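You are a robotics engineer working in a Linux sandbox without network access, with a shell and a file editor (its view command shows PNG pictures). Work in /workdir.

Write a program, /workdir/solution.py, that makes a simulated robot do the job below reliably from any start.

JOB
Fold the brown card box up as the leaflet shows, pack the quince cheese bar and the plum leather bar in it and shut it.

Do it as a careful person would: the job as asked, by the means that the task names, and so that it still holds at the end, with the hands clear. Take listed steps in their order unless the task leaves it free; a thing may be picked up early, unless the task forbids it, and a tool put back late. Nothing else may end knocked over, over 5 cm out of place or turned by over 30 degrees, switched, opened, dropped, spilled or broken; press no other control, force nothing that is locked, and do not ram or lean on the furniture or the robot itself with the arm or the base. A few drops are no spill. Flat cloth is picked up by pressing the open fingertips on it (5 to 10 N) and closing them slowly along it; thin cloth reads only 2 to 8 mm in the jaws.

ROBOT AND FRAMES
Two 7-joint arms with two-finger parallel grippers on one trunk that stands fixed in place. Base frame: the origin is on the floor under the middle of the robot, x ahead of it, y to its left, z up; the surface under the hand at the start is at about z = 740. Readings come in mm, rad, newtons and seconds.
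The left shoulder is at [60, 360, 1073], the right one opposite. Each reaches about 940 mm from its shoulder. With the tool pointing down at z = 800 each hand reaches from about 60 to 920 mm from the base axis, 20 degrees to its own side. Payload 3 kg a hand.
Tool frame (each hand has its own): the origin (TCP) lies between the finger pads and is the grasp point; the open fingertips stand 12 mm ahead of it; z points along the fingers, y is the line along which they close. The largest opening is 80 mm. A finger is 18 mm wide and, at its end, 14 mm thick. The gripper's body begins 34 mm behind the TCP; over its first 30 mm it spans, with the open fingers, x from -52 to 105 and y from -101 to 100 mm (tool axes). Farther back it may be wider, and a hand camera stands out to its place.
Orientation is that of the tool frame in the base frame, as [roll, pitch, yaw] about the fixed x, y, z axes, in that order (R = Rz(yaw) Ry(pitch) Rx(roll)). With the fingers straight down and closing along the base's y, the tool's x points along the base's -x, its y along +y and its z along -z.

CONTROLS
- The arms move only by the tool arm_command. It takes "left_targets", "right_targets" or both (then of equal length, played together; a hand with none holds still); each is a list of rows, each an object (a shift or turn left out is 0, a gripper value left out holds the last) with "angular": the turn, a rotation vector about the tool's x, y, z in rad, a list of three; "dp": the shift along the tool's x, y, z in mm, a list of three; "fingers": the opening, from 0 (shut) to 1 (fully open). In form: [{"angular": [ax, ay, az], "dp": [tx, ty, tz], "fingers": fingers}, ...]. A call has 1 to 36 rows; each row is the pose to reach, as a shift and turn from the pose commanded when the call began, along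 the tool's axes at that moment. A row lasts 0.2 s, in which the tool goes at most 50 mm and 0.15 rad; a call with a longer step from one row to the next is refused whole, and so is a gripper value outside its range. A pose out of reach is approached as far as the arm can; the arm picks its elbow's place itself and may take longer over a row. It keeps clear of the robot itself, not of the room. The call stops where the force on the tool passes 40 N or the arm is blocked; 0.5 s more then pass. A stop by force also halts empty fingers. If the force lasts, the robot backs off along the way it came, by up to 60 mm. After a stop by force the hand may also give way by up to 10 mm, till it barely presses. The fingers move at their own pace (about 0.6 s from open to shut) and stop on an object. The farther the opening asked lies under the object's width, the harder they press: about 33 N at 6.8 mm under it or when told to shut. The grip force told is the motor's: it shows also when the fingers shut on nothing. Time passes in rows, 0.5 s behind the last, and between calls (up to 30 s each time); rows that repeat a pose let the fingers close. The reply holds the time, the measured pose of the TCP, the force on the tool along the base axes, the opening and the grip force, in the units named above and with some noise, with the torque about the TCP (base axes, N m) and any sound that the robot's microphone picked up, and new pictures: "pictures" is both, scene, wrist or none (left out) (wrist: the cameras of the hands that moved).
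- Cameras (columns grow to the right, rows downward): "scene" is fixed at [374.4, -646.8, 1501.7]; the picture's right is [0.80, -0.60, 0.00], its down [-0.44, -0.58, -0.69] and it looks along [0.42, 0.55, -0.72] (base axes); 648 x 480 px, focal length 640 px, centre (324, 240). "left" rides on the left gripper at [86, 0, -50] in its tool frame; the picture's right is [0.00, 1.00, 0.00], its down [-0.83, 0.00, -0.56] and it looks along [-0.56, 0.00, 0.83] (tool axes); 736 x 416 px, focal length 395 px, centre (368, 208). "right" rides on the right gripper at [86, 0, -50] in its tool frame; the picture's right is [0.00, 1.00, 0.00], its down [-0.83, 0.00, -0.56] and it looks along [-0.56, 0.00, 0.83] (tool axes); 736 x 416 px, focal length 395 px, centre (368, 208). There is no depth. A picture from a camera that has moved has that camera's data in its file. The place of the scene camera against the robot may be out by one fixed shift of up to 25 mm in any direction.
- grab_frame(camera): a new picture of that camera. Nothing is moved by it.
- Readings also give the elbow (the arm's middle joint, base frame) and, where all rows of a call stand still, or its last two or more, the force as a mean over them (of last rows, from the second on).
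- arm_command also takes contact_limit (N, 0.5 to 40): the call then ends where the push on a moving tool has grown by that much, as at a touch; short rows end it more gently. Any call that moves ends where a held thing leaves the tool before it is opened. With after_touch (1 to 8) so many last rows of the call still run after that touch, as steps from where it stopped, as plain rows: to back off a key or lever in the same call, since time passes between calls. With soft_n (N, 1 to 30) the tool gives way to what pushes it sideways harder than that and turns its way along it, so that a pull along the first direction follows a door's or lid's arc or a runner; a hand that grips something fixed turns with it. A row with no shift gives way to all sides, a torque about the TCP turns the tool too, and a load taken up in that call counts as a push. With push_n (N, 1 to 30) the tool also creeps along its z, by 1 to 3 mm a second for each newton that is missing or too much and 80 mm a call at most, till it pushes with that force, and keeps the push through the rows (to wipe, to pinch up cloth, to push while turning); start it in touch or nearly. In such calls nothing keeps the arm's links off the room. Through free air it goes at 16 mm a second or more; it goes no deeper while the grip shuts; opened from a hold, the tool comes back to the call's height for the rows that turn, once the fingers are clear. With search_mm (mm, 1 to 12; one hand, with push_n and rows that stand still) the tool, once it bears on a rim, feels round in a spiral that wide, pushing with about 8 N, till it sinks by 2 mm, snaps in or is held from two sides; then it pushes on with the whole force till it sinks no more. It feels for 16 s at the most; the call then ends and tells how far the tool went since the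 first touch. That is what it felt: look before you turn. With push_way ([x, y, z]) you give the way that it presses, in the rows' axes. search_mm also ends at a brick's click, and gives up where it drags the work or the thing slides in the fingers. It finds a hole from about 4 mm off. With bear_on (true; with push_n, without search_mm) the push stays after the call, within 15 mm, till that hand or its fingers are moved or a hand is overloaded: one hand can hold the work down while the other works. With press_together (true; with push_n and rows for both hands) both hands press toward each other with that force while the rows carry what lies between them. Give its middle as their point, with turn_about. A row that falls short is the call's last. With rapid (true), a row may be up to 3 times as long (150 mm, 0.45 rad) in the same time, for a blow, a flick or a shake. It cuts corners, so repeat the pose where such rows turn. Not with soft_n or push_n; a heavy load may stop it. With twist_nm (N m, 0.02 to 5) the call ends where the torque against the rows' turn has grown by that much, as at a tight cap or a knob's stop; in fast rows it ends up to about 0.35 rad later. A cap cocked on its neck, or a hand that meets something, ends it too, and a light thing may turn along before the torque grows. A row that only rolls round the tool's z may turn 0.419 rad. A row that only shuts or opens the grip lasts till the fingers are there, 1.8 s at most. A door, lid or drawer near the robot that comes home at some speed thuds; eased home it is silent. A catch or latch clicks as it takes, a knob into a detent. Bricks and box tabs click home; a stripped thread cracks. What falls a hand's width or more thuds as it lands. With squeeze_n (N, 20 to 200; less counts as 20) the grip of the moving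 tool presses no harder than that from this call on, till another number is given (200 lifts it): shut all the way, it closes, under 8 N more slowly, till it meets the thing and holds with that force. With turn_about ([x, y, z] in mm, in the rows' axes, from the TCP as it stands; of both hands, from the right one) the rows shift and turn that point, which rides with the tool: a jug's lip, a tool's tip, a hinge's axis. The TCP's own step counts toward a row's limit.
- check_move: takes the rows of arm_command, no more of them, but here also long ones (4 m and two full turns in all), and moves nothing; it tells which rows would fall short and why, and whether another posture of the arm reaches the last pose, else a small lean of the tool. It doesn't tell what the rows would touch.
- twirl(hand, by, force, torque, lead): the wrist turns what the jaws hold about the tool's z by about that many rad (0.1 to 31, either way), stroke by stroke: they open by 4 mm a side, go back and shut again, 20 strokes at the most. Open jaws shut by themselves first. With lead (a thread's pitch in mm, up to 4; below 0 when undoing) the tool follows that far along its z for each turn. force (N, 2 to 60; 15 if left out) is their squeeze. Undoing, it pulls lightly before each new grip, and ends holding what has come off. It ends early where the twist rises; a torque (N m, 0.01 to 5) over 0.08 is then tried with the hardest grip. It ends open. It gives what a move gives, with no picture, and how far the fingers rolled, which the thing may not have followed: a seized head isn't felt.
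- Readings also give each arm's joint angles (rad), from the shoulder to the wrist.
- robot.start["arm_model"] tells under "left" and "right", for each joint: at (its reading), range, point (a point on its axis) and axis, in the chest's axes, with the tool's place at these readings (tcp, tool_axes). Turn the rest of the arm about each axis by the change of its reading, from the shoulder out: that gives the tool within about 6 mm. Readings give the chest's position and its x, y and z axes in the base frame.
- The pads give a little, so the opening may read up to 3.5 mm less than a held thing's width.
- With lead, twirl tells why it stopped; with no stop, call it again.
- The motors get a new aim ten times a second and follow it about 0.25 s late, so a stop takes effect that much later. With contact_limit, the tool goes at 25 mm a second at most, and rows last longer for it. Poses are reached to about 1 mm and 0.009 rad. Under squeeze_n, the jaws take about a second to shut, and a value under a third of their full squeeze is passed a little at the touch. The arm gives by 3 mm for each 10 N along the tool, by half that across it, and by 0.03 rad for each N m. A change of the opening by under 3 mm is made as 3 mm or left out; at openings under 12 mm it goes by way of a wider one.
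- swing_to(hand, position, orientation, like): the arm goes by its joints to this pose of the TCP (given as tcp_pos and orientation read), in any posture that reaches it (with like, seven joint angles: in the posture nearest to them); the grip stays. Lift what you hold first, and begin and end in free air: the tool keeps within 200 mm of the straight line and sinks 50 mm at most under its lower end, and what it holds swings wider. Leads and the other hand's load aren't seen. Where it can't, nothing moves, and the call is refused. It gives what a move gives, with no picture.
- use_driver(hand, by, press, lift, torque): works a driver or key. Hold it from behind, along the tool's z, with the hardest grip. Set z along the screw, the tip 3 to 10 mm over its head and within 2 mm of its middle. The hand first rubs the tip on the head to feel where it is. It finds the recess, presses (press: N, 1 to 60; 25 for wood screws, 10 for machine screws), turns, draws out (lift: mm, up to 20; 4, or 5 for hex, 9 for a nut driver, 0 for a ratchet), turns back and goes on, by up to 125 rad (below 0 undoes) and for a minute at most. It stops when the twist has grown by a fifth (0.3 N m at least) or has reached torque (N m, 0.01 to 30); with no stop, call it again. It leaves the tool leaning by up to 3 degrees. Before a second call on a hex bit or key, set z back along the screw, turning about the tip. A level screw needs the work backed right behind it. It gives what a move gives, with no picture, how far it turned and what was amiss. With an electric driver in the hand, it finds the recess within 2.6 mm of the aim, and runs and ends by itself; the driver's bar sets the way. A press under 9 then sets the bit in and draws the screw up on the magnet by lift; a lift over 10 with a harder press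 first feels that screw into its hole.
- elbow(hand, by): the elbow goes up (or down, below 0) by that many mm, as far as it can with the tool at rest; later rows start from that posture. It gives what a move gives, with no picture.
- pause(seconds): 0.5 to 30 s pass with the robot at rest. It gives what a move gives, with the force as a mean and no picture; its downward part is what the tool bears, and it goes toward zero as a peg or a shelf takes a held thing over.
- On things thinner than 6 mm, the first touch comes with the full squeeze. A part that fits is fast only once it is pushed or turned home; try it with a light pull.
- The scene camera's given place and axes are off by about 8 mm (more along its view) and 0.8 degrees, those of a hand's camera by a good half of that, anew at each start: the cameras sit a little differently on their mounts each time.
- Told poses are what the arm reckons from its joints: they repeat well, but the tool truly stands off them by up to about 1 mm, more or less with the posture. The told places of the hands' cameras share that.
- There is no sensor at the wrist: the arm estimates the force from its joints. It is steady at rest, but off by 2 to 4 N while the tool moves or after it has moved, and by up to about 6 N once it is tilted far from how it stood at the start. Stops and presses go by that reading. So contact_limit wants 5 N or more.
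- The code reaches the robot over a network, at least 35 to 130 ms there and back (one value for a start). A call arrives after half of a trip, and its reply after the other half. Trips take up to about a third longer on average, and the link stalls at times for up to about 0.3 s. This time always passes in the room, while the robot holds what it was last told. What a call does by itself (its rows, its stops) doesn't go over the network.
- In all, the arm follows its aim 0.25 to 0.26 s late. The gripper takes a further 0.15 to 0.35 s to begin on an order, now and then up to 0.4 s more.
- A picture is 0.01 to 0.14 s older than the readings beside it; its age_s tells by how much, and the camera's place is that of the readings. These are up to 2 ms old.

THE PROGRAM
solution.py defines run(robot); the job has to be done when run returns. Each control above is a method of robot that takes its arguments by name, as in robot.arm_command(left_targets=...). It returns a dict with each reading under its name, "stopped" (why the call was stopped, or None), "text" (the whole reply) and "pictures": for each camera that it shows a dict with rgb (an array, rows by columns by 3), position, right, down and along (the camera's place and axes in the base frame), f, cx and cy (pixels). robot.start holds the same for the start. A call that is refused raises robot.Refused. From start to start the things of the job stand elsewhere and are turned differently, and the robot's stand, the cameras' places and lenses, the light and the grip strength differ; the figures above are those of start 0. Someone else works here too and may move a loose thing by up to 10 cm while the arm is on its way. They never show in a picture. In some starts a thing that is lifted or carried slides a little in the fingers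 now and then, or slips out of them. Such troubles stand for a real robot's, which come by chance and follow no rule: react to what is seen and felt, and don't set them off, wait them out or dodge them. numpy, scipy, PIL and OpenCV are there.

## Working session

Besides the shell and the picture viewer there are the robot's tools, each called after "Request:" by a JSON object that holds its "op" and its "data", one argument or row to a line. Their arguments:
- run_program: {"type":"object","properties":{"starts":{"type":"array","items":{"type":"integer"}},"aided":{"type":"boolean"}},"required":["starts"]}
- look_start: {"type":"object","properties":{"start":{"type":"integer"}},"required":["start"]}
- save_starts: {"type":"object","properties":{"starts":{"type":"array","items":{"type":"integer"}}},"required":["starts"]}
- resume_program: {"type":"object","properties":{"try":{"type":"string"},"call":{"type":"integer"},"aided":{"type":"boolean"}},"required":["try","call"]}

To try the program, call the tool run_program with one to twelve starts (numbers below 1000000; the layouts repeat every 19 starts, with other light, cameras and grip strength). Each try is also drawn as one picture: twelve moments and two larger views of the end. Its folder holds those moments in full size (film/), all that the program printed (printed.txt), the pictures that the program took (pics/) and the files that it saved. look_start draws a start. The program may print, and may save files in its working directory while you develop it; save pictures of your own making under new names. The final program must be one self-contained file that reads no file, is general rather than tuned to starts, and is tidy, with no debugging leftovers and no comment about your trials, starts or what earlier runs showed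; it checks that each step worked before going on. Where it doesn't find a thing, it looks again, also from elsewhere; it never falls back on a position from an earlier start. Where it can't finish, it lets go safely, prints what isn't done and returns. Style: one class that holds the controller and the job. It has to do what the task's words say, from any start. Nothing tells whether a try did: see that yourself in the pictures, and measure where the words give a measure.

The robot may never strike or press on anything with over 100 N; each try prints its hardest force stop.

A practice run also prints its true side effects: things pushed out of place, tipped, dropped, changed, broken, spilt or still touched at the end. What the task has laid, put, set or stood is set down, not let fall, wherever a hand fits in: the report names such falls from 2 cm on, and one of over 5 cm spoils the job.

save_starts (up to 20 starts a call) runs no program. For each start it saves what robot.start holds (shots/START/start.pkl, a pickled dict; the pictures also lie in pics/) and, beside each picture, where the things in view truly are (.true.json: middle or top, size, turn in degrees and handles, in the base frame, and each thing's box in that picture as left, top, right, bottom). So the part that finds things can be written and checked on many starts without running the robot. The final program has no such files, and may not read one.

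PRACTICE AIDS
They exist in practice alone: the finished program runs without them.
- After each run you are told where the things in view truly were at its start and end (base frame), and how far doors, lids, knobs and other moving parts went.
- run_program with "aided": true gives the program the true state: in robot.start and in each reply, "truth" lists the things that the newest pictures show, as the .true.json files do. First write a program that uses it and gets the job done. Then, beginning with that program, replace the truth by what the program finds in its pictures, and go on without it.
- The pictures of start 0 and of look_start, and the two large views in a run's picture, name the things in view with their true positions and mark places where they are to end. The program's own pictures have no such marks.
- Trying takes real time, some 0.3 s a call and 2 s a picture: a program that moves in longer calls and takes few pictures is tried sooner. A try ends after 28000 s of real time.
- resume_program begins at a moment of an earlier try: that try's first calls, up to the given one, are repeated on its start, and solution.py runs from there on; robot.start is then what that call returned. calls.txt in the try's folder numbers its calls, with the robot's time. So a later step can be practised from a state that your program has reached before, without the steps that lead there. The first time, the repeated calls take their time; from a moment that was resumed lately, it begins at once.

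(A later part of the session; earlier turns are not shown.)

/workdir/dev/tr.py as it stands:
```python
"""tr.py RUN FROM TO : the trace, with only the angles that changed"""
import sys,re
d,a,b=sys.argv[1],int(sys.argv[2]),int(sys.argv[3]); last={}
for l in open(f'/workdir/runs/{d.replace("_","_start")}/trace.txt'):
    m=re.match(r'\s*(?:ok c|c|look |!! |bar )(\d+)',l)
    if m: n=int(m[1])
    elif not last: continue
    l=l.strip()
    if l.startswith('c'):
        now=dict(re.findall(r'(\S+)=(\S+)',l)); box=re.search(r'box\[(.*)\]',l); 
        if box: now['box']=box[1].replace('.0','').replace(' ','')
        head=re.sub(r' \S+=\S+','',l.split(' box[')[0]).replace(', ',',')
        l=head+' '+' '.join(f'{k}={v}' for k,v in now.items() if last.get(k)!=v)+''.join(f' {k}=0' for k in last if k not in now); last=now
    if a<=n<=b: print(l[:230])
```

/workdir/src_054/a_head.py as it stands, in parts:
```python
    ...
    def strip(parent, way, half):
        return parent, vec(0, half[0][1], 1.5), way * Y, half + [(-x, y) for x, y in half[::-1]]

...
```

```bash
cd /workdir && python3 dev/tr.py 054_1421 350 402; echo; python3 dev/tr.py 054_1441 202 277
```

```text
look 350 l t732 sh0.96 (98 84 -0.4) back=1 lid=2 flap=18 err x0.8 y0.8 yaw-0.4 back-2.0 lid3.1 flap-28.4 BAD
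c351 t738 l[527,34,778] o33.6 F[1,-1,-1] q-0.2/0.2/0.4 
c352 t740 l[527,33,778] o2.8 F[0,-3,-1] q-0.2/0.2/0.4 s-=88.7 box=619,83,741,180
c353 t741 l[519,139,777] o2.8 F[2,-2,1] q-0.1/0.2/0.3 s-=88.8 back=3.5 box=611,188,741,180
c354 t743 l[519,139,777] o33.8 F[0,-2,0] q-0.1/0.2/0.3 box=611,189,741,-180
c355 t744 l[518,139,828] o33.8 F[1,-2,-2] q-0.2/0.1/0.4 
c356 t747 l[497,130,1080] o80.0 F[0,-1,0] q-0.2/-0.0/1.1 
look 357 l t747 sh0.96 (91 190 -0.1) back=1 lid=2 flap=18 err x0.9 y1.0 yaw-0.1 back-2.3 lid3.4 flap-28.6 BAD
c358 t753 l[580,-116,781] o55.9 F[4,-2,-1] q-0.1/-0.1/1.1 
c359 t754 l[580,-115,780] o2.8 F[2,0,0] q-0.1/-0.1/1.1 e--=82.8 back=5.1 e+-=83.2 flap=70.7 box=612,188,741,180
c360 t759 l[582,227,927] o2.8 F[0,-2,1] q0.2/1.3/1.5 e--=89.8 back=90.4 lid=33.9 flap=50.8 box=613,198,741,180
c361 t762 r[611,42,971] o79.8 F[1,0,1] q-0.2/0.1/1.0 e--=89.6 back=90.0 lid=34.7 flap=50.4
look 362 r t762 sh0.97 (90 201 -0.6)  err x-2.1 y2.7 yaw-0.6
c363 t766 r[640,107,840] o59.3 F[-3,-3,1] q-0.2/0.8/0.7 e--=90.0 back=90.5 lid=33.9 s+=89.4 e+-=90.0 flap=50.7
c364 t768 l[581,286,931] o39.8 F[0,-1,-2] q0.2/1.2/1.6 lid=33.4 flap=47.4 box=613,200,741,-180
c365 t772 r[640,136,807] o59.8 F[-3,1,3] q-0.2/0.8/0.7 lid=69.3 flap=-5.6 box=614,204,741,-179
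c366 t773 l[582,346,936] o39.8 F[0,-2,0] q0.1/1.2/1.7 lid=69.5 flap=-5.5
c367 t778 l[612,324,822] o0.0 F[2,-2,-2] q0.1/0.2/0.5 lid=69.1
c368 t781 l[612,286,808] o0.0 F[1,3,0] q0.1/0.3/0.5 e--=89.4 back=87.6 lid=84.6 e+-=89.4 flap=-83.5 w+=93.8 box=614,201,741,-179
c369 t782 r[640,136,806] o60.0 F[-2,-1,8] q-0.2/0.8/0.7 e--=89.5 back=89.4 lid=72.3 e+-=89.5 flap=-62.5
c370 t783 r[640,137,806] o60.5 F[-6,-3,13] q-0.2/0.8/0.7 e--=90.0 back=90.5 lid=71.5 e+-=90.0 flap=-65.8
c371 t784 r[641,138,804] o60.5 F[-7,-4,16] q-0.2/0.8/0.7 lid=72.5 flap=-69.4 box=615,202,741,-179
c372 t785 r[641,138,803] o60.7 F[-7,-6,19] q-0.2/0.8/0.7 lid=73.3 flap=-70.4 box=615,202,741,-180
c373 t786 r[641,138,803] o61.2 F[-5,-5,22] q-0.2/0.8/0.6 lid=74.0 flap=-71.2
c374 t787 l[611,287,805] o40.0 F[3,5,-4] q0.1/0.3/0.5 e--=89.9 back=90.4 lid=74.3 e+-=89.9 flap=-71.3 box=616,202,741,-180
c375 t788 l[612,294,866] o40.0 F[2,-1,-2] q0.1/0.2/0.6 back=90.5 lid=85.1 e+-=90.0 flap=-42.8 box=616,203,741,-180
c376 t789 r[640,113,845] o59.8 F[-2,1,1] q-0.2/0.8/0.7 e--=89.4 back=87.6 lid=80.9 e+-=89.4 flap=-35.4
c377 t794 r[598,-416,998] o79.8 F[-1,2,1] q-0.5/0.0/0.9 s-=88.9 back=86.3 w-=92.8 lid=81.6 flap=-31.7
c378 t797 l[496,141,1080] o80.0 F[0,0,-2] q0.3/0.1/1.1 e--=85.6 back=46.0 lid=43.3 e+-=86.1 flap=-31.3
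look 379 l t797 sh0.97 (96 204 0.1) back=47 lid=42 flap=-29 err x0.7 y1.4 yaw0.1 back0.9 lid-1.8 flap2.2
c380 t802 l[587,73,968] o55.9 F[2,-1,-2] q0.3/-0.4/1.1 
c381 t804 l[587,73,968] o2.8 F[2,-1,-1] q0.3/-0.4/1.1 e--=85.4 back=44.4 lid=45.5 e+-=85.9 flap=-14.9
c382 t808 l[586,242,926] o2.8 F[1,-2,-3] q0.4/1.3/1.4 e--=88.4 lid=51.2 flap=46.0 box=615,208,744,-180
c383 t811 r[617,56,968] o79.8 F[-1,1,-1] q-0.2/0.1/1.0 flap=46.7 box=615,208,745,-179
look 384 r t811 sh0.81 (92 214 0.4)  err x-2.2 y6.1 yaw-0.6 BAD
c385 t816 r[644,118,840] o59.1 F[0,-5,1] q-0.2/0.8/0.7 e--=88.3 back=74.5 lid=49.3 e+-=88.5 flap=51.0 box=616,223,741,-179
c386 t818 l[585,302,930] o39.8 F[1,-3,-4] q0.3/1.2/1.5 e--=88.1 back=71.4 lid=55.4 e+-=88.2 flap=11.0
c387 t821 r[644,150,812] o60.3 F[-2,2,10] q-0.2/0.8/0.7 s-=90.9 e--=89.3 back=84.3 w-=95.9 lid=70.5 s+=89.5 e+-=89.2 flap=-44.2 w+=91.8 box=616,222,741,-179
c388 t822 l[585,361,936] o39.8 F[0,-2,-2] q0.3/1.1/1.6 e--=89.4 back=85.6 w-=93.3 lid=74.6 e+-=89.3 flap=-5.5
c389 t827 l[610,338,822] o0.0 F[0,0,-1] q0.2/0.1/0.5 lid=73.8
c390 t830 l[611,300,807] o0.0 F[3,3,2] q0.2/0.1/0.5 back=86.9 lid=85.6 e+-=89.4 flap=-81.7 box=616,214,741,-179
c391 t831 r[644,149,803] o60.0 F[-1,-3,3] q-0.2/0.8/0.7 e--=89.5 back=88.3 lid=84.3 e+-=89.5 flap=-84.4
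c392 t832 r[644,150,800] o60.0 F[3,-1,2] q-0.2/0.8/0.7 e--=89.6 back=89.3 lid=83.4 flap=-85.8
c393 t833 r[644,150,797] o60.0 F[0,-5,4] q-0.2/0.8/0.7 back=89.8 lid=82.9 e+-=89.6 flap=-86.6
c394 t834 l[610,325,811] o0.0 F[1,-1,-2] q0.2/0.1/0.5 e--=90.0 back=90.5 lid=80.8 e+-=90.0 flap=-43.9 box=616,215,741,-179
c395 t835 r[644,152,794] o60.0 F[-3,1,4] q-0.2/0.8/0.7 lid=84.2 flap=-44.0 box=616,216,741,-179
c396 t836 r[644,152,792] o60.3 F[0,0,5] q-0.2/0.8/0.7 lid=86.4 flap=-47.8
c397 t836 l[610,365,830] o0.0 F[0,-4,-1] q0.2/0.1/0.5 lid=89.1 flap=-43.9
c398 t838 r[643,52,949] o59.8 F[0,0,1] q-0.3/0.7/0.8 back=51.0 w-=92.7 lid=50.9 flap=-42.3
c399 t842 r[600,-421,1001] o79.8 F[1,2,0] q-0.5/0.0/0.9 e--=87.8 e+-=86.7
c400 t846 l[499,153,1080] o79.6 F[2,-2,0] q0.5/0.1/1.1 
look 401 l t846 sh0.88 (96 217 0.9) back=54 lid=45 flap=-27 err x1.2 y1.4 yaw-0.1 back3.0 lid-5.9 flap15.4 BAD
c402 t851 l[588,120,970] o55.4 F[0,0,-2] q0.5/-0.4/1.1 

look 202 r t433 sh0.92 (68 -65 179.9) front=28 err x-0.1 y-0.6 yaw-0.1 front-0.3
ok c202 t433 front wall raised | front=29
c203 t434 r[590,-194,970] o80.0 F[-2,1,0] q0.0/-0.0/0.8 
look 204 r t434 sh0.93 (68 -65 179.9) front=29 top=-1 inner=-1 err x-0.2 y-0.6 yaw-0.1 front0.5 top-0.9 inner-1.7
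c205 t438 l[591,64,970] o80.0 F[-1,0,-2] q0.3/-0.1/0.9 
look 206 l t438 sh0.93 (68 -65 179.8)  err x0.2 y-0.9 yaw-0.2
c207 t440 l[590,14,765] o20.4 F[-2,2,0] q0.4/0.2/0.3 
c208 t442 l[590,14,757] o20.4 F[-5,4,10] q0.4/0.2/0.3 s-=85.3 e--=83.8 front=28.4 e++=83.7 box=592,-64,741,0
look 209 r t442 sh0.94 (70 -65 179.8)  err x0.3 y-0.9 yaw-0.2
c210 t446 r[591,-300,769] o50.0 F[-1,0,0] q0.1/0.7/0.5 s-=85.5 e--=83.9 box=593,-65,741,0
c211 t449 r[592,-193,828] o49.8 F[-2,1,0] q0.1/0.7/0.5 s-=85.6 e--=84.4 e-+=88.9 front=85.0 top=5.9 inner=5.0 s+=85.9 e+-=83.8 e++=89.0 box=593,-64,742,0
c212 t452 r[593,-135,799] o43.5 F[0,0,6] q0.1/0.7/0.4 s-=86.6 e--=83.7 e-+=96.5 front=90.7 top=72.5 inner=12.9 s+=86.7 e++=96.2 box=593,-64,741,0
c213 t454 r[593,-135,768] o33.2 F[0,1,5] q-0.2/0.3/0.5 s-=88.0 e-+=92.0 front=89.9 top=75.6 inner=70.9 s+=87.8 e+-=83.6 e++=91.9
!! 214 stopped in row 2 (right hand): the held thing left the tool; the commanded pose is now the measured one
c214 t456 r[592,-141,766] o20.1 F[-1,1,2] q-0.2/0.3/0.5 s-=88.4 e--=83.6 e-+=89.5 front=88.5 top=78.1 inner=86.6 s+=88.3 e+-=83.5 e++=89.5 box=593,-63,741,0
c215 t457 l[591,14,757] o20.5 F[-3,5,12] q0.4/0.2/0.3 inner=86.4 e+-=83.4 box=593,-63,742,0
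c216 t458 r[592,-143,766] o17.7 F[0,1,2] q-0.2/0.3/0.5 s-=88.5 front=88.8 top=78.0 inner=90.2 e++=89.6 box=593,-64,741,0
c217 t460 r[592,-146,767] o9.2 F[-2,-4,5] q-0.2/0.3/0.5 s-=88.4 e-+=89.7 front=90.2 top=70.4 inner=109.7 s+=88.4 e++=89.7 box=593,-63,741,0
c218 t460 r[592,-147,767] o9.5 F[-2,4,2] q-0.2/0.4/0.4 e-+=89.6 front=90.0 top=68.1 inner=111.9 s+=88.3 e++=89.6 box=593,-64,741,0
c219 t461 r[592,-148,767] o10.6 F[-3,3,2] q-0.1/0.4/0.4 s-=88.3 front=90.1 top=66.8 inner=113.1 e+-=83.2 box=593,-65,741,0
c220 t462 r[592,-149,766] o11.9 F[1,8,3] q-0.0/0.5/0.4 e-+=89.7 top=65.5 inner=114.4 e++=89.7 box=593,-66,741,0
c221 t463 r[592,-148,766] o10.1 F[0,4,-2] q-0.1/0.4/0.4 e-+=89.6 front=90.0 top=69.4 inner=110.6 e++=89.6
c222 t463 r[592,-148,766] o9.2 F[0,0,3] q-0.2/0.3/0.5 s-=88.4 top=72.1 inner=108.1 s+=88.4 e+-=83.1 e++=89.7
c223 t465 r[592,-147,766] o13.6 F[-2,4,0] q-0.2/0.3/0.5 front=89.6 top=67.2 inner=107.3 s+=88.3 e+-=83.2 e++=89.6 box=593,-66,742,0
c224 t466 r[593,-147,759] o13.4 F[-4,2,8] q-0.2/0.3/0.4 top=70.0 inner=105.7 e+-=83.1 box=593,-66,741,0
c225 t467 r[592,-147,765] o13.8 F[-1,4,-2] q-0.2/0.3/0.5 back=2.0 top=69.9 inner=105.8 box=593,-66,744,-1
c226 t468 r[592,-148,765] o9.2 F[0,-3,0] q-0.2/0.3/0.5 back=1.9 front=89.9 top=71.5 inner=108.6 s+=88.4 box=593,-65,744,-1
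c227 t469 r[591,-148,764] o9.7 F[-2,3,2] q-0.2/0.3/0.4 front=90.0 top=68.9 inner=111.2 e+-=83.0 box=593,-66,744,-1 back=0
c228 t470 r[592,-149,765] o11.1 F[-1,4,0] q-0.1/0.4/0.4 back=1.7 top=67.3 inner=112.6 s+=88.3 e+-=82.9
c229 t470 r[592,-149,765] o12.3 F[-1,5,-1] q-0.0/0.5/0.4 e-+=89.7 front=90.1 top=65.8 inner=114.1 e++=89.7 back=0
c230 t471 r[593,-149,766] o10.7 F[-3,3,-1] q-0.1/0.4/0.4 back=1.6 top=66.5 inner=113.4 box=593,-66,744,0
c231 t472 r[592,-148,766] o9.2 F[-2,1,-1] q-0.2/0.3/0.5 e-+=89.6 front=90.0 top=68.2 inner=111.8 e++=89.6 back=0
c232 t473 r[592,-147,766] o13.4 F[-2,2,-1] q-0.2/0.3/0.5 s-=88.3 back=1.6 front=89.6 top=67.3 inner=107.9
c233 t475 r[593,-147,760] o13.3 F[-6,1,13] q-0.2/0.3/0.4 front=89.5 top=69.9 inner=105.2 e+-=82.8 box=593,-66,741,0 back=0
c234 t475 r[592,-148,765] o13.8 F[-1,6,0] q-0.2/0.3/0.4 back=2.1 inner=105.3 box=593,-66,745,-1
c235 t477 r[592,-148,765] o9.2 F[0,-2,0] q-0.2/0.3/0.5 s-=88.4 e--=83.5 back=2.0 front=89.9 top=71.6 inner=108.6 s+=88.4 box=593,-66,744,-1
c236 t477 r[592,-148,764] o9.8 F[-2,3,1] q-0.2/0.3/0.4 back=1.6 front=90.0 top=68.7 inner=111.4
c237 t478 r[592,-149,765] o11.0 F[0,4,1] q-0.1/0.4/0.4 back=1.7 top=67.2 inner=112.7 s+=88.3
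c238 t479 r[592,-149,764] o12.2 F[-2,4,-1] q-0.0/0.5/0.4 e-+=89.7 front=90.1 top=65.6 inner=114.3 e+-=82.7 e++=89.7 box=593,-67,744,-1 back=0
c239 t480 r[592,-148,765] o10.6 F[-2,2,1] q-0.1/0.4/0.4 back=1.6 top=66.5 inner=113.4 e+-=82.9 box=593,-66,744,-1
c240 t481 r[592,-148,765] o9.2 F[-2,2,1] q-0.2/0.3/0.5 e-+=89.6 front=90.0 top=68.1 inner=111.9 e++=89.6 back=0
c241 t482 r[592,-148,766] o13.5 F[0,2,0] q-0.2/0.3/0.5 s-=88.3 back=1.7 front=89.7 top=66.8 inner=109.0
c242 t483 r[593,-147,759] o13.4 F[-6,2,13] q-0.2/0.3/0.4 front=89.5 top=70.0 inner=104.9 e+-=82.7 box=593,-66,741,-1 back=0
c243 t484 r[592,-147,765] o13.6 F[0,5,1] q-0.2/0.3/0.5 back=2.0 top=69.9 inner=105.0 e+-=82.8 box=593,-66,744,-1
c244 t486 r[592,-148,765] o9.2 F[-1,-1,2] q-0.2/0.3/0.5 s-=88.4 front=89.9 top=71.4 inner=108.8 s+=88.4
c245 t486 r[592,-148,764] o9.9 F[-2,3,1] q-0.2/0.3/0.4 back=1.7 front=90.0 top=68.2 inner=111.8 s+=88.3 e+-=83.0
c246 t487 r[592,-149,765] o11.0 F[-3,5,0] q-0.1/0.4/0.4 back=1.6 e-+=89.7 front=90.1 top=66.7 inner=113.2 e+-=83.2 e++=89.7 box=592,-66,744,-1
c247 t488 r[592,-150,764] o12.3 F[0,2,0] q-0.0/0.5/0.4 s-=88.3 top=65.2 inner=114.6 e+-=83.1 box=592,-67,744,-1 back=0
c248 t489 r[592,-149,766] o10.7 F[-1,2,0] q-0.1/0.4/0.4 back=1.7 top=66.3 inner=113.6 box=593,-67,744,-1
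c249 t490 r[592,-148,766] o9.2 F[-1,0,-2] q-0.2/0.3/0.5 back=1.6 e-+=89.6 top=67.9 inner=112.1 e++=89.6 box=593,-66,744,-1
c250 t491 r[592,-148,766] o13.5 F[1,3,-1] q-0.2/0.3/0.5 front=89.7 top=66.4 inner=108.6 back=0
c251 t492 r[592,-147,759] o13.2 F[-9,-1,18] q-0.2/0.3/0.4 front=89.5 top=70.0 inner=105.3 box=593,-66,741,-1
c252 t493 r[592,-148,765] o13.4 F[-1,3,-1] q-0.2/0.3/0.4 back=2.0 top=69.9 inner=105.5 box=593,-66,745,-1
c253 t494 r[592,-148,766] o9.2 F[-2,-1,1] q-0.2/0.3/0.5 s-=88.4 back=1.7 front=89.9 top=70.9 inner=109.2 box=593,-66,744,-1
c254 t495 r[592,-149,764] o9.7 F[-2,3,0] q-0.1/0.3/0.4 front=90.0 top=68.3 inner=111.7 box=592,-66,743,-1 back=0
c255 t496 r[592,-150,764] o10.9 F[-2,4,0] q-0.1/0.4/0.4 s-=88.3 e-+=89.7 front=90.1 top=66.8 inner=113.2 e+-=83.0 e++=89.7 box=593,-67,743,-1
c256 t498 r[592,-150,767] o12.4 F[-2,1,-1] q-0.0/0.5/0.4 back=1.8 front=90.2 top=64.1 inner=115.7 box=593,-67,744,-1
c257 t498 r[593,-148,768] o10.7 F[-3,1,-4] q-0.1/0.4/0.4 back=2.0 top=65.4 inner=114.5 box=593,-66,744,-1
c258 t499 r[593,-148,767] o9.2 F[-2,0,-1] q-0.2/0.3/0.5 back=1.8 front=90.1 top=67.4 inner=112.6
c259 t500 r[593,-147,768] o13.5 F[1,2,-1] q-0.2/0.3/0.5 back=1.6 e-+=89.6 front=89.6 top=65.3 inner=108.7 e++=89.6
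c260 t502 r[593,-147,759] o13.8 F[-7,2,14] q-0.2/0.3/0.4 front=89.4 top=70.4 inner=104.1 box=593,-66,741,-1 back=0
c261 t503 r[592,-147,767] o13.6 F[0,4,0] q-0.2/0.3/0.5 back=2.6 front=89.5 top=70.1 inner=104.6 box=593,-66,745,-1
c262 t504 r[592,-148,766] o9.3 F[-1,-1,0] q-0.2/0.3/0.5 s-=88.4 back=2.4 front=89.9 top=71.6 inner=108.6 s+=88.4
c263 t505 r[592,-148,766] o10.0 F[0,3,1] q-0.2/0.3/0.4 back=2.1 front=90.0 top=68.2 inner=111.8 e+-=82.9
c264 t506 r[592,-148,767] o11.2 F[0,2,1] q-0.1/0.4/0.4 back=2.3 e-+=89.7 front=90.1 top=66.2 inner=113.7 e++=89.7
c265 t506 r[592,-149,767] o12.5 F[-2,2,0] q-0.0/0.5/0.4 back=2.2 front=90.2 top=64.7 inner=115.1
c266 t508 r[592,-149,766] o10.7 F[1,0,2] q-0.1/0.4/0.4 back=1.9 front=90.1 top=66.7 inner=113.2 box=593,-66,744,-1
c267 t509 r[592,-149,766] o9.2 F[0,1,3] q-0.2/0.3/0.5 back=1.7 e-+=89.6 front=90.0 top=68.0 inner=112.0 e++=89.6
c268 t510 r[592,-148,767] o13.5 F[1,3,1] q-0.2/0.3/0.5 s-=88.3 back=2.0 front=89.7 top=66.3 inner=109.3 s+=88.3
c269 t512 r[593,-147,759] o13.8 F[-8,0,22] q-0.2/0.3/0.4 front=89.5 top=70.2 inner=104.7 box=593,-67,741,-1 back=0
c270 t512 r[592,-148,766] o13.6 F[-1,3,0] q-0.2/0.3/0.5 back=2.3 top=70.0 inner=104.9 e+-=83.1 box=592,-67,745,-1
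c271 t514 r[592,-148,767] o39.7 F[-2,2,1] q-0.2/0.3/0.5 e-+=89.4 front=87.9 top=60.9 inner=95.1 e++=89.4 box=592,-67,741,-1 back=0
c272 t516 r[592,-148,886] o39.6 F[0,-1,-1] q-0.3/0.2/0.7 e-+=86.0 front=51.8 top=43.8 inner=68.0 e++=86.0
c273 t517 l[590,13,822] o20.4 F[-2,1,1] q0.4/0.2/0.4 front=51.7 inner=67.9 s+=87.2 e+-=82.3 e++=85.1 box=591,-66,742,-1
c274 t520 l[600,420,1000] o79.5 F[-2,0,1] q0.2/-0.0/0.9 
c275 t524 r[592,-195,969] o79.6 F[-2,0,0] q-0.1/0.0/0.8 
look 276 r t524 sh0.96 (69 -66 179.0) front=51 top=49 inner=56 err x0.1 y-0.4 yaw0.0 front-0.4 top5.3 inner-12.2 BAD
c277 t527 l[593,62,971] o79.5 F[-2,0,-1] q0.4/-0.2/0.9 
```

```bash
cd /workdir && cat > dev/clk.py <<'E'
import re,sys,glob
for d in sorted(glob.glob('/workdir/runs/05[1-9]_*')+glob.glob('/workdir/runs/048_*')):
    L=[l.strip() for l in open(d+'/trace.txt')]
    k0=[i for i,l in enumerate(L) if l.startswith('ok') and 'front wall raised' in l]
    k0=k0[0] if k0 else 0
    k1=[i for i,l in enumerate(L) if l.startswith('ok') and 'front wall locked' in l]
    if not k1: continue
    out=[];pend=''
    for l in L[k0:k1[0]]:
        if 'heard' in l: pend='*'*l.count('click')
        m=re.match(r'c\d+ t\d+ r\[(\d+), (-?\d+), (\d+)\] o([\d.]+)',l)
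        if m:
            v=dict(re.findall(r'(\S+)=(\S+)',l))
            if float(v.get('front',0))>80 and float(v.get('top',0))>30: out.append('%so%.0f:%.0f/%.0f'%(pend,float(m[4]),float(v['top']),float(v.get('inner',0))))
            pend=''
    s=dict(re.findall(r'(\S+)=(\S+)',[l for l in L[k0:] if l.startswith('c')][0])) 
    print(d[-13:].lstrip('/'),'s',s.get('s-'),s.get('s+'),' '.join(out)[:210])
E
python3 dev/clk.py
```

```text
048_start192 s 85.4 87.2 o44:71/12 o34:97/40 o33:98/46 o33:98/49 o23:95/65 o17:76/92 o9:72/109 o10:71/109 o12:70/110 o10:78/102 **o9:81/100 o41:83/96 o41:83/96 o80:83/96
048_start213 s 86.4 86.5 o43:75/12 o33:98/48 o32:98/48 o23:97/62 o21:91/70 o16:80/88 o14:73/99 o12:70/110 o10:80/101 **o9:81/100 o41:84/95 o41:84/95 o80:84/95
048_start236 s 86.7 86.7 o46:76/10 o33:98/49 o23:94/66 o21:89/73 o17:80/86 o15:76/95 o14:72/101 o13:71/102 o9:71/109 o13:76/103 **o13:81/98 o9:82/98 o40:82/97 o40:82/97 o80:82/97
048_start256 s 86.1 86.0 o43:73/12 o31:98/50 o22:94/66 o9:74/107 o13:75/104 **o13:80/100 o9:81/100 o40:81/98 o40:81/98 o80:81/98
048_start276 s 86.6 87.2 o43:76/11 o31:96/51 o31:97/52 o21:88/75 o9:70/110 o13:70/108 o13:70/108 o9:76/105 o13:76/103 **o13:82/97 o9:84/96 o40:84/95 o40:84/95 o80:84/95
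048_start296 s 86.9 86.0 o43:72/13 o32:98/47 o22:96/63 o20:90/72 o15:77/92 o13:72/102 o12:72/108 o10:80/101 **o9:80/100 o40:84/96 o40:84/96 o80:84/96
048_start316 s 86.1 87.1 o43:75/11 o33:97/49 o22:93/68 o15:72/99 o11:70/106 o11:70/110 o12:70/110 o10:76/104 **o9:80/100 o40:83/96 o40:83/96 o80:83/96
048_start338 s 85.7 85.9 o43:74/12 o32:98/48 o23:97/62 o21:92/69 o18:82/84 o14:74/96 o14:72/101 o13:72/101 o12:70/104 o9:72/108 o13:75/104 **o13:81/98 o9:82/99 o40:81/98 o40:81/98 o80:81/98
048_start358 s 86.9 85.7 o44:71/12 o32:97/52 o21:89/74 o9:71/109 o13:76/103 **o13:81/98 o9:81/99 o40:81/98 o40:81/98 o80:81/98
048_start378 s 86.6 85.8 o44:71/14 o32:98/47 o32:98/47 o23:96/62 o20:86/77 o15:77/92 o12:71/103 o12:71/109 o10:80/101 **o9:80/100 o40:83/96 o40:83/96 o80:83/96
048_start398 s 86.9 86.6 o44:71/12 o34:97/41 o33:98/45 o33:98/49 o23:95/64 o13:70/102 o9:70/110 o10:69/111 o12:68/112 o10:76/104 **o9:81/100 o40:86/94 o40:86/94 o80:86/94
051_start1007 s 86.6 87.1 o44:75/11 o32:98/49 o23:96/63 o14:70/101 o9:70/110 o10:68/112 o11:68/112 o12:67/113 o10:74/106 o9:80/101 o13:80/100 **o13:81/98 o40:81/98 o40:81/98 o80:81/98
051_start1027 s 85.8 86.6 o44:70/12 o33:98/46 o22:95/64 o9:71/109 o13:70/108 o13:70/108 o9:71/109 o13:70/109 o13:70/109 o9:72/108 o13:73/106 **o13:83/96 o40:83/96 o40:83/96 o80:83/96
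051_start1048 s 86.7 86.5 o43:71/13 o31:98/47 o31:98/50 o22:93/67 o18:79/87 o12:72/101 o10:71/110 o12:68/112 o10:77/104 **o9:81/100 o40:81/98 o40:81/98 o80:81/98
051_start1069 s 86.9 86.7 o43:74/12 o32:95/52 o32:96/52 o22:94/66 o9:70/110 o13:70/109 o13:70/108 o9:72/109 o40:70/109 o40:70/109 o80:52/63 o48:52/63 o33:66/84 o20:72/97 o9:69/111 o13:70/106 o14:70/106 o9:72/109 o13:73/106 **o13:82/98 o
051_start1089 s 87.0 86.0 o43:73/12 o33:94/52 o32:95/53 o23:95/64 o9:72/108 o13:75/104 **o13:81/98 o40:81/98 o40:81/98 o80:81/98
051_start1115 s 86.4 86.2 o43:74/12 o33:98/47 o23:96/62 o20:87/76 o15:76/93 o13:72/102 o12:72/108 **o10:80/100 o9:80/100 o40:80/99 o40:80/99 o80:80/99
051_start1135 s 85.9 86.5 o43:73/12 o33:96/51 o23:96/63 o21:92/69 o18:83/83 o15:76/95 o15:73/99 o13:73/100 o13:71/102 o12:69/106 o10:70/108 o11:71/109 o12:71/109 o11:78/103 **o9:80/100 o40:80/99 o40:80/99 o80:80/99
051_start1152 s 86.5 85.7 o44:73/12 o33:98/46 o22:96/63 o13:70/102 o9:69/111 o10:68/112 o12:68/112 o10:76/104 **o9:81/100 o40:80/99 o40:80/99 o80:80/99
051_start1180 s 86.2 85.9 o43:68/9 o44:76/11 o33:98/48 o22:91/71 o21:87/75 o9:72/108 o9:72/108 o13:75/104 **o14:80/100 o40:80/99 o40:80/99 o80:80/99
051_start1201 s 87.1 86.2 o44:71/13 o32:98/46 o32:98/47 o23:96/62 o21:89/72 o16:79/89 o13:72/101 o12:72/108 o10:80/101 **o9:80/100 o40:80/98 o40:80/98 o80:80/98
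051_start406 s 85.9 88.1 o44:73/12 o33:98/47 o22:96/64 o22:95/65 o9:70/110 o9:70/110 o14:73/99 o15:73/99 o9:74/106 o13:76/103 **o13:81/98 o40:81/98 o40:81/98 o80:81/98
052_start1176 s 89.8 90.3 o80:70/108 o40:70/108 o40:70/108 o9:71/109 o10:70/110 o11:70/110 o12:70/110 o11:76/104 o9:79/101 o13:79/100 **o13:81/98 o40:81/98 o40:81/98 o80:81/98
053_start1176 s 86.8 85.5 o45:71/12 o33:93/52 o23:96/62 o22:93/67 o18:84/80 o16:78/90 o16:77/92 o15:76/93 o14:74/97 o12:70/104 o10:70/108 o11:71/109 o12:71/109 o11:79/102 **o10:80/100 o41:80/99 o41:80/99 o80:80/99
054_start1338 s 87.0 86.8 o44:71/13 o33:98/48 o22:92/68 o9:70/110 o9:70/110 o9:68/112 o11:67/113 o12:65/114 o10:74/106 **o9:80/100 o40:80/99 o40:80/99 o80:80/99
054_start1358 s 86.9 86.7 o44:73/12 o32:97/48 o32:98/49 o22:94/65 o9:70/110 o10:68/112 o10:68/112 o12:66/113 o10:74/106 **o9:80/101 o40:79/100 o40:79/100 o80:79/100
054_start1378 s 86.5 86.9 o43:73/12 o32:98/47 o32:98/48 o22:96/64 o19:84/78 o12:72/101 o11:70/110 o12:70/110 o10:79/102 **o9:81/100 o40:81/98 o40:81/98 o80:81/98
054_start1398 s 86.9 86.1 o44:70/13 o34:96/47 o34:97/47 o24:97/61 o22:95/63 o21:94/66 o18:86/77 o16:78/90 o16:78/90 o16:75/94 o15:73/96 o14:73/99 o14:73/99 o15:73/99 o14:73/99 o10:68/110 o14:70/109 o14:70/108 o14:70/108 o9:71/109 o10:71
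054_start1421 s 86.5 86.0 o44:68/13 o33:98/44 o22:96/61 o21:92/68 o17:83/83 o14:74/97 o13:70/107 o11:70/108 o9:70/110 o13:70/108 o13:70/108 o13:70/108 o9:71/110 o9:68/112 o11:67/112 o12:66/114 o10:74/106 o9:80/101 o13:79/100 **o13:81/98
054_start1462 s 87.1 85.6 o44:70/14 o31:98/48 o22:92/68 o19:84/78 o14:74/96 o12:70/108 o12:70/110 o10:78/102 **o9:81/99 o40:81/98 o40:81/98 o80:81/98
054_start1480 s 85.5 86.3 o43:73/13 o32:98/46 o32:98/48 o23:96/62 o21:92/69 o17:82/84 o14:74/97 o13:70/105 o12:70/105 o12:69/106 o13:70/108 o13:70/108 o13:70/108 o9:71/109 o10:70/110 o11:70/110 o12:70/111 o10:78/103 **o9:80/100 o40:80/9
054_start1482 s 86.3 86.6 o44:69/13 o33:96/49 o33:97/52 o24:95/65 o18:79/89 o12:70/104 o11:70/110 o12:70/110 o10:77/104 **o9:81/100 o40:80/99 o40:80/99 o80:80/99
054_start1504 s 85.7 86.5 o43:74/12 o35:98/43 o32:98/48 o32:98/48 o22:94/66 o14:72/99 o9:72/108 o10:71/109 o12:70/110 o10:78/102 **o9:81/100 o40:81/98 o40:81/98 o80:81/98
054_start1525 s 86.4 86.5 o44:70/14 o33:97/47 o33:97/50 o23:96/64 o21:89/72 o17:80/88 o14:72/100 o12:70/110 o10:79/101 **o9:81/100 o41:81/98 o41:81/98 o80:81/98
054_start1552 s 85.9 86.5 o44:70/13 o34:96/49 o33:97/49 o22:94/67 o18:79/86 o12:72/102 o11:71/109 o12:71/110 o10:78/102 **o9:81/100 o40:81/98 o40:81/98 o80:81/98
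```

```bash
cd /workdir && grep -n "front wall" runs/054_start1338/loud.txt; python3 dev/tr.py 054_1338 196 222 | cut -c1-190; echo; python3 dev/tr.py 054_1441 166 192 | cut -c1-190
```

```text
9:ok c186 t425 front wall raised | front=29
13:ok c212 t468 front wall locked | front=90 top=80 inner=99 s-=90 e-+=90 s+=90 e++=90
c196 t444 r[590,-130,800] o43.8 F[2,-2,7] q0.0/0.8/0.5 s-=86.6 e-+=95.8 front=90.7 top=70.9 inner=13.0 s+=86.6 e+-=83.9 e++=95.9 box=590,-59,741,0
c197 t448 r[590,-128,767] o33.4 F[0,2,4] q0.0/0.0/0.4 s-=90.6 e--=83.7 e-+=91.2 front=90.4 top=97.8 inner=47.7 s+=90.6 e+-=83.8 e++=91.2 box=590,-56,741,0
c198 t449 r[589,-134,767] o21.8 F[0,3,2] q0.0/0.0/0.4 s-=90.5 e-+=89.6 front=88.8 top=92.3 inner=68.5 s+=90.5 e++=89.6 box=590,-57,742,0
!! 199 stopped in row 1 (left hand): the force on the tool passed its limit at 40 N (the readings are from after the stop); the commanded pose is now the measured one
c199 t452 r[590,-139,767] o9.2 F[2,-1,2] q-0.0/0.0/0.4 e--=83.6 front=90.0 top=70.4 inner=109.7 e+-=83.7 box=590,-56,742,0
c200 t452 l[590,20,757] o19.6 F[-1,3,13] q0.2/0.5/0.3 
c201 t453 r[590,-139,767] o9.2 F[1,-7,4] q-0.0/0.0/0.4 box=590,-56,741,0
c202 t454 r[589,-140,767] o9.4 F[0,4,0] q0.0/0.1/0.4 top=68.0 inner=112.0 box=590,-56,742,0
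c203 t455 r[589,-140,767] o10.7 F[1,4,0] q0.1/0.1/0.4 e-+=89.7 front=90.1 top=66.8 inner=113.1 e++=89.7 box=590,-57,741,0
c204 t456 r[589,-141,767] o11.8 F[0,4,0] q0.2/0.2/0.3 top=65.3 inner=114.5
c205 t457 r[589,-141,767] o10.2 F[1,2,1] q0.1/0.1/0.4 e-+=89.6 front=89.8 top=74.3 inner=106.0 e++=89.6 box=589,-57,741,0
!! 206 heard: click, click
c206 t458 r[589,-141,767] o9.4 F[-1,0,2] q-0.0/0.0/0.4 front=89.9 top=80.4 inner=100.0
c207 t459 r[589,-141,766] o40.4 F[0,0,-1] q-0.0/0.0/0.4 front=89.5 top=79.9 inner=99.1
c208 t460 r[589,-142,887] o40.4 F[1,0,0] q-0.0/0.0/0.7 box=590,-57,741,0
c209 t461 l[588,20,822] o19.6 F[1,-1,1] q0.2/0.5/0.4 box=589,-57,741,0
c210 t464 l[597,420,999] o79.8 F[0,-2,1] q-0.1/0.0/0.9 
c211 t468 r[589,-188,970] o80.0 F[1,-1,0] q0.1/-0.0/0.8 
look 212 r t468 sh0.94 (67 -55 179.9) front=89 top=49 inner=28 err x-0.1 y2.0 yaw-0.1 front-0.1 top-31.0 inner-71.5 BAD
ok c212 t468 front wall locked | front=90 top=80 inner=99 s-=90 e-+=90 s+=90 e++=90
c213 t471 r[601,-420,1000] o80.0 F[1,0,0] q-0.0/0.0/0.9 
c214 t474 l[590,188,970] o79.8 F[-1,-2,0] q0.1/-0.0/0.8 
look 215 l t474 sh0.98 (67 -55 180.0) back=1 err x-0.0 y1.5 yaw-0.0 back0.6
c216 t478 l[588,-138,775] o39.8 F[1,-2,2] q-0.1/0.1/0.8 
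c217 t479 l[588,-138,774] o9.4 F[1,-1,1] q-0.1/0.1/0.8 front=89.6 top=79.8 inner=100.6 e+-=83.6 box=589,-54,742,0
c218 t482 l[588,73,911] o9.4 F[0,4,4] q1.1/1.1/0.8 s-=89.9 e--=89.6 e-+=90.0 back=89.6 front=90.5 top=79.3 inner=101.1 s+=89.9 e+-=89.6 e++=90.0 box=589,39,828,-1
c219 t484  back=89.7 top=79.2 inner=101.2
c220 t487 l[588,-138,776] o9.4 F[0,0,4] q-0.1/0.1/0.8 e--=84.8 e-+=89.6 back=31.6 front=89.8 top=78.2 inner=102.1 e+-=84.9 e++=89.6 box=590,-55,741,0
c221 t489 l[588,-138,835] o40.4 F[0,1,1] q-0.1/0.1/0.9 front=89.5 top=77.9 inner=101.0 e+-=84.8 box=589,-54,741,0
c222 t493 l[588,189,970] o80.0 F[1,0,1] q0.0/-0.0/0.8 

look 166 r t354 sh0.94 (68 -60 179.5)  err x-0.1 y-0.4 yaw-0.5
ear e++ 84 true 83.7
ear e-+ 84 true 83.8
ok c166 t354 ears are not folded in | e-+=84 s+=87 e++=84
c167 t357 r[600,-420,999] o80.0 F[-2,2,2] q-0.5/0.1/0.9 
c168 t360 l[591,68,971] o79.8 F[-1,1,0] q0.4/-0.1/0.9 
look 169 l t360 sh0.87 (68 -61 179.4)  err x0.2 y-1.3 yaw-0.6
ear e+- -24 true -24.5
ear e-- -23 true -21.7
c170 t362 r[589,-190,970] o80.0 F[-2,2,0] q-0.4/0.1/0.8 
look 171 r t362 sh0.98 (68 -61 179.4)  err x-0.1 y-0.7 yaw-0.6
c172 t364 r[588,-231,763] o50.0 F[-3,2,0] q-0.3/0.4/0.4 
c173 t366 r[588,-232,755] o50.0 F[-6,0,12] q-0.2/0.4/0.4 
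look 174 l t366 sh0.88 (68 -60 179.3)  err x0.2 y-0.3 yaw-0.7
ear e+- -24 true -24.5
ear e-- -23 true -21.7
c175 t368 l[482,62,781] o39.8 F[0,0,-1] q0.2/-0.4/0.3 s-=87.9
c176 t370 l[482,61,781] o2.8 F[-2,-1,-1] q0.2/-0.4/0.3 s+=88.0 e+-=-23.4 box=590,-60,742,-1
c177 t374 l[522,-11,782] o2.8 F[-3,6,0] q0.7/-0.9/0.7 s+=87.8 e+-=147.5 box=592,-60,742,-1
c178 t378  s+=87.9 e+-=147.4
c179 t381 l[540,23,828] o29.8 F[-1,0,-1] q0.7/-0.7/0.6 e+-=83.8
c180 t384 l[702,59,783] o39.8 F[0,0,0] q0.4/-0.4/0.9 
c181 t385 l[702,59,782] o2.3 F[-1,-1,-2] q0.4/-0.4/0.8 e--=-23.4
c182 t390 l[662,-12,783] o2.3 F[1,4,-3] q-0.1/0.2/0.8 s-=88.2 e--=147.2 e-+=83.7 box=591,-60,742,0
c183 t394  s-=88.1
!! 184 stopped in row 4 (right hand): the force on the tool passed its limit at 45 N (the readings are from after the stop); the commanded pose is now the measured one
c184 t395 l[654,-9,783] o2.3 F[-1,0,0] q-0.1/0.1/0.8 s-=87.8 e--=133.9 e-+=83.4 e+-=83.7 e++=83.5 box=591,-64,742,0
c185 t396 r[590,-229,756] o49.8 F[1,2,12] q-0.2/0.4/0.4 e--=133.8
c186 t398 l[654,-9,783] o40.3 F[-1,0,0] q-0.1/0.1/0.8 s-=83.1 e--=112.1
c187 t399 l[656,-8,843] o40.3 F[-2,-1,-1] q-0.1/0.1/0.9 s-=81.9 e--=83.9
c188 t400 r[587,-230,809] o50.0 F[-1,0,0] q-0.3/0.3/0.5 e--=83.7 box=590,-65,742,0
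c189 t402 r[599,-420,999] o80.0 F[-1,0,0] q-0.5/0.0/0.9 
c190 t407 l[592,70,970] o80.0 F[-1,0,-2] q0.2/-0.1/0.9 
look 191 l t407 sh0.80 (68 -65 179.9)  err x0.4 y0.2 yaw-0.1
ear e+- 84 true 83.7
ear e-- 86 true 83.7
ok c191 t407 ears are not folded in | s-=82 e--=84 e+-=84
c192 t410 l[600,420,1001] o80.0 F[-1,-2,-1] q-0.0/-0.0/0.9 
```

```bash
cd /workdir && cat runs/054_start1378/loud.txt | cut -c1-120 | head -16; python3 dev/tr.py 054_1378 66 142 | cut -c1-170
```

```text
survey t28 edge 520 end 398 err -0.5 -1.3 -0.6
ok c67 t134 a side bent | s-=51
  !! 77 stopped in row 9 (right hand): the force on the tool passed its limit at 40 N (the readings are from after the s
  !! 80 swing right
  !! 82 stopped in row 10 (right hand): the force on the tool passed its limit at 40 N (the readings are from after the 
  !! 85 swing right
  !! 87 stopped in row 10 (right hand): the force on the tool passed its limit at 40 N (the readings are from after the 
  !! 90 swing right
  !! 106 stopped in row 32 (right hand): the force on the tool passed its limit at 40 N (the readings are from after the
  !! 118 swing right
ok c125 t273 a side stand | s-=88 e-+=-16 e--=-16
ok c140 t309 a side bent | s+=50
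ok c166 t384 a side stand | s+=89 e++=-18 e+-=-18
ok c194 t443 ears are not folded in | e-+=84 e++=84
ok c216 t495 ears are not folded in | e--=84 e+-=84
ok c227 t521 front wall raised | front=29
c66 t134 r[580,-240,970] o79.8 F[0,-1,-1] q-0.2/0.0/0.8 
look 67 r t134 sh0.80 (93 -138 -1.3) s-=49 err x-0.3 y-1.7 yaw-0.3 s--1.9
ok c67 t134 a side bent | s-=51
look 68 r t134 sh0.80 (93 -138 -1.3) s-=49 err x-0.2 y-1.8 yaw-0.3 s--1.8
c69 t138 r[523,-135,767] o79.8 F[0,0,0] q-0.1/0.2/0.6 
c70 t146 r[557,-134,771] o31.2 F[-11,-1,29] q-0.1/0.3/1.1 s-=57.3 box=663,-136,741,178
c71 t148 r[560,-135,774] o39.5 F[0,0,0] q-0.1/0.3/1.1 s-=50.6 box=664,-136,742,178
c72 t149 r[585,-138,811] o39.5 F[1,-1,-1] q-0.1/0.2/1.2 
c73 t152 r[581,-240,971] o79.8 F[0,0,-2] q-0.2/0.0/0.8 
look 74 r t152 sh0.94 (144 -139 -2.1) s-=49 err x-0.4 y-2.6 yaw-0.1 s--1.3
c75 t154 r[629,-241,970] o79.8 F[0,1,-1] q-0.2/0.0/0.9 
look 76 r t154 sh0.97 (143 -138 -2.1) s-=50 err x-1.3 y-1.9 yaw-0.1 s--0.8
!! 77 stopped in row 9 (right hand): the force on the tool passed its limit at 40 N (the readings are from after the stop); the commanded pose is now the measured one
c77 t159 r[546,-184,770] o34.6 F[0,0,-1] q0.8/-2.4/0.7 
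c78 t160 r[508,-184,816] o34.6 F[0,-1,-1] q0.9/-2.3/0.6 
c79 t163 r[629,-241,970] o79.4 F[0,0,0] q1.2/-0.6/1.0 
!! 80 swing right
c80 t166 r[628,-241,970] o79.4 F[1,-1,-1] q0.0/-0.0/0.9 
look 81 r t166 sh0.94 (143 -138 -2.1) s-=49 err x-0.6 y-2.2 yaw-0.1 s--1.9
!! 82 stopped in row 10 (right hand): the force on the tool passed its limit at 40 N (the readings are from after the stop); the commanded pose is now the measured one
c82 t171 r[546,-183,770] o34.2 F[-1,1,-2] q0.7/-2.4/0.7 
c83 t172 r[506,-182,814] o34.2 F[0,-1,-2] q0.8/-2.3/0.6 
c84 t175 r[629,-241,970] o80.2 F[0,1,0] q1.1/-0.5/0.9 
!! 85 swing right
c85 t178 r[630,-241,970] o80.2 F[-2,0,-2] q0.0/-0.0/0.9 
look 86 r t178 sh0.96 (143 -138 -2.1) s-=49 err x-0.8 y-2.1 yaw-0.1 s--1.4
!! 87 stopped in row 10 (right hand): the force on the tool passed its limit at 40 N (the readings are from after the stop); the commanded pose is now the measured one
c87 t182 r[544,-183,770] o33.8 F[0,2,1] q0.8/-2.4/0.7 
c88 t184 r[505,-182,815] o33.8 F[1,0,-1] q0.8/-2.3/0.6 
c89 t187 r[630,-240,969] o79.8 F[0,0,0] q1.1/-0.5/0.9 
!! 90 swing right
c90 t189 r[629,-241,970] o79.8 F[1,-1,-2] q0.0/-0.0/0.9 
look 91 r t189 sh0.97 (143 -138 -2.1) s-=49 err x-0.9 y-2.1 yaw-0.1 s--1.3
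c92 t193 r[547,-184,770] o33.8 F[-2,-2,2] q-0.3/-2.5/0.3 
c93 t194 r[547,-183,769] o2.7 F[1,0,1] q-0.3/-2.5/0.3 s-=49.1 box=664,-137,742,178
c94 t196 r[489,-179,769] o2.7 F[2,0,-2] q-0.3/-2.4/0.4 s-=49.2 box=608,-139,742,175
c95 t197 r[489,-179,769] o33.8 F[2,0,-2] q-0.3/-2.4/0.4 s-=49.3
c96 t198 r[455,-176,808] o33.8 F[0,1,-1] q-0.3/-2.3/0.4 
c97 t201 r[568,-241,970] o80.2 F[-1,-1,-3] q-0.6/0.1/0.8 
look 98 r t201 sh0.90 (87 -141 -5.3) s-=47 err x-0.9 y-1.6 yaw-0.3 s--2.5
c99 t204 r[515,-133,767] o80.2 F[0,1,0] q-0.4/0.6/0.6 
c100 t211 r[550,-135,765] o25.5 F[-3,1,16] q-0.4/0.5/1.1 s-=114.9 box=618,-138,741,175
c101 t218  
c102 t220 r[517,-132,823] o76.0 F[0,1,-1] q-0.5/0.5/0.7 s-=66.7 box=621,-139,742,175
c103 t222 r[567,-242,970] o80.2 F[0,0,-2] q-0.7/0.1/0.8 
look 104 r t222 sh0.88 (101 -141 -5.4) s-=65 err x-0.3 y-2.1 yaw-0.4 s--1.4
c105 t225 r[543,-134,767] o80.2 F[0,0,-1] q-0.4/0.5/0.7 
!! 106 stopped in row 32 (right hand): the force on the tool passed its limit at 40 N (the readings are from after the stop); the commanded pose is now the measured one
c106 t232 r[576,-135,768] o27.7 F[-1,0,4] q-0.4/0.5/1.2 s-=122.8 box=636,-141,741,173
c107 t233 r[604,-139,819] o27.4 F[-1,0,-2] q-0.4/0.5/1.3 s-=72.8 box=673,-150,742,170
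c108 t235 r[582,-242,969] o80.2 F[0,0,-1] q-0.6/0.1/0.8 
look 109 r t235 sh0.94 (152 -153 -10.2) s-=72 err x-1.0 y-2.6 yaw-0.2 s--0.7
c110 t238 r[625,-250,969] o80.2 F[-1,0,-3] q-0.6/0.2/0.9 
look 111 r t238 sh0.93 (152 -152 -10.2) s-=72 err x-0.9 y-2.1 yaw-0.2 s--0.9
c112 t240 r[562,-182,777] o34.6 F[-1,0,-2] q-0.4/0.2/-0.0 
c113 t241 r[563,-183,777] o2.7 F[-1,1,-2] q-0.4/0.2/-0.0 s-=71.9 box=673,-151,742,170
c114 t243 r[501,-180,777] o2.7 F[0,-1,2] q-0.4/0.2/-0.2 s-=71.7 box=608,-138,742,175
c115 t244 r[501,-180,776] o33.8 F[1,0,0] q-0.4/0.2/-0.2 s-=71.6 box=608,-139,742,175
c116 t245 r[485,-179,824] o33.8 F[2,2,-1] q-0.6/0.2/-0.1 
c117 t248 r[568,-242,970] o79.4 F[1,0,-1] q-1.9/-0.2/0.8 
!! 118 swing right
c118 t252 r[568,-241,970] o79.4 F[0,0,-1] q-0.1/0.0/0.8 
look 119 r t252 sh0.89 (87 -140 -5.4) s-=71 err x-0.9 y-1.5 yaw-0.4 s--1.0
c120 t254 r[532,-133,767] o79.4 F[1,1,0] q0.1/0.1/0.6 
c121 t262 r[567,-135,766] o25.1 F[-4,1,19] q0.2/0.1/1.1 s-=145.8 e--=-19.4 e-+=-19.3 box=614,-138,741,174
c122 t268  s-=149.0 e--=-37.7 e-+=-37.8 box=615,-138,741,174
c123 t271 r[535,-134,824] o76.0 F[2,0,-1] q0.1/0.1/0.7 s-=87.8 e--=-16.4 e-+=-16.4 box=617,-139,742,175
c124 t273 r[568,-241,970] o79.8 F[0,0,-1] q0.0/-0.0/0.8 
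look 125 r t273 sh0.86 (96 -141 -5.8) s-=87 err x-1.2 y-2.3 yaw-0.8 s--0.5
ok c125 t273 a side stand | s-=88 e-+=-16 e--=-16
c126 t275 r[635,-248,970] o79.8 F[0,0,0] q0.0/-0.0/0.9 
look 127 r t275 sh0.92 (95 -140 -5.8) s+=2 err x-1.5 y-1.5 yaw-0.8 s+1.1
c128 t278 r[517,-181,778] o33.4 F[1,0,-1] q0.0/-0.1/0.3 
c129 t279 r[517,-181,778] o2.7 F[1,0,-1] q0.0/-0.1/0.3 s-=87.4 e--=-16.3 box=615,-140,742,174
c130 t285 r[700,-129,777] o2.7 F[1,0,0] q-0.5/0.6/0.8 s-=87.5 box=607,-179,742,0
c131 t286 r[700,-129,777] o33.8 F[0,0,-1] q-0.5/0.6/0.9 s-=87.0
c132 t287 r[702,-129,828] o33.8 F[1,1,-2] q-0.5/0.5/0.9 
c133 t293 r[577,-284,970] o79.8 F[1,0,-2] q-0.3/0.0/0.8 
look 134 r t293 sh0.88 (85 -182 179.9) s+=3 err x-1.9 y-2.5 yaw-0.1 s+2.4
c135 t299 r[482,-180,752] o49.8 F[1,1,0] q-0.0/-2.2/1.2 
c136 t300 r[482,-180,753] o2.7 F[1,0,2] q-0.0/-2.2/1.2 s+=18.5 box=609,-177,741,1
c137 t304 r[523,-179,778] o2.7 F[-2,0,10] q0.3/-0.4/0.8 s-=86.9 s+=101.8 box=607,-178,741,0
c138 t307 r[486,-179,818] o59.7 F[1,1,-2] q-0.2/-1.2/0.3 s+=50.2 box=607,-178,742,0
c139 t309 r[575,-285,970] o79.8 F[1,1,-2] q-0.2/0.0/0.8 
look 140 r t309 sh0.92 (86 -181 179.8) s+=49 err x-1.2 y-3.1 yaw-0.2 s+-0.8
ok c140 t309 a side bent | s+=50
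look 141 r t309 sh0.90 (86 -181 179.8) s+=49 err x-1.2 y-3.1 yaw-0.2 s+-0.9
c142 t312 r[516,-181,766] o79.8 F[1,0,0] q-0.1/0.2/0.5 
```

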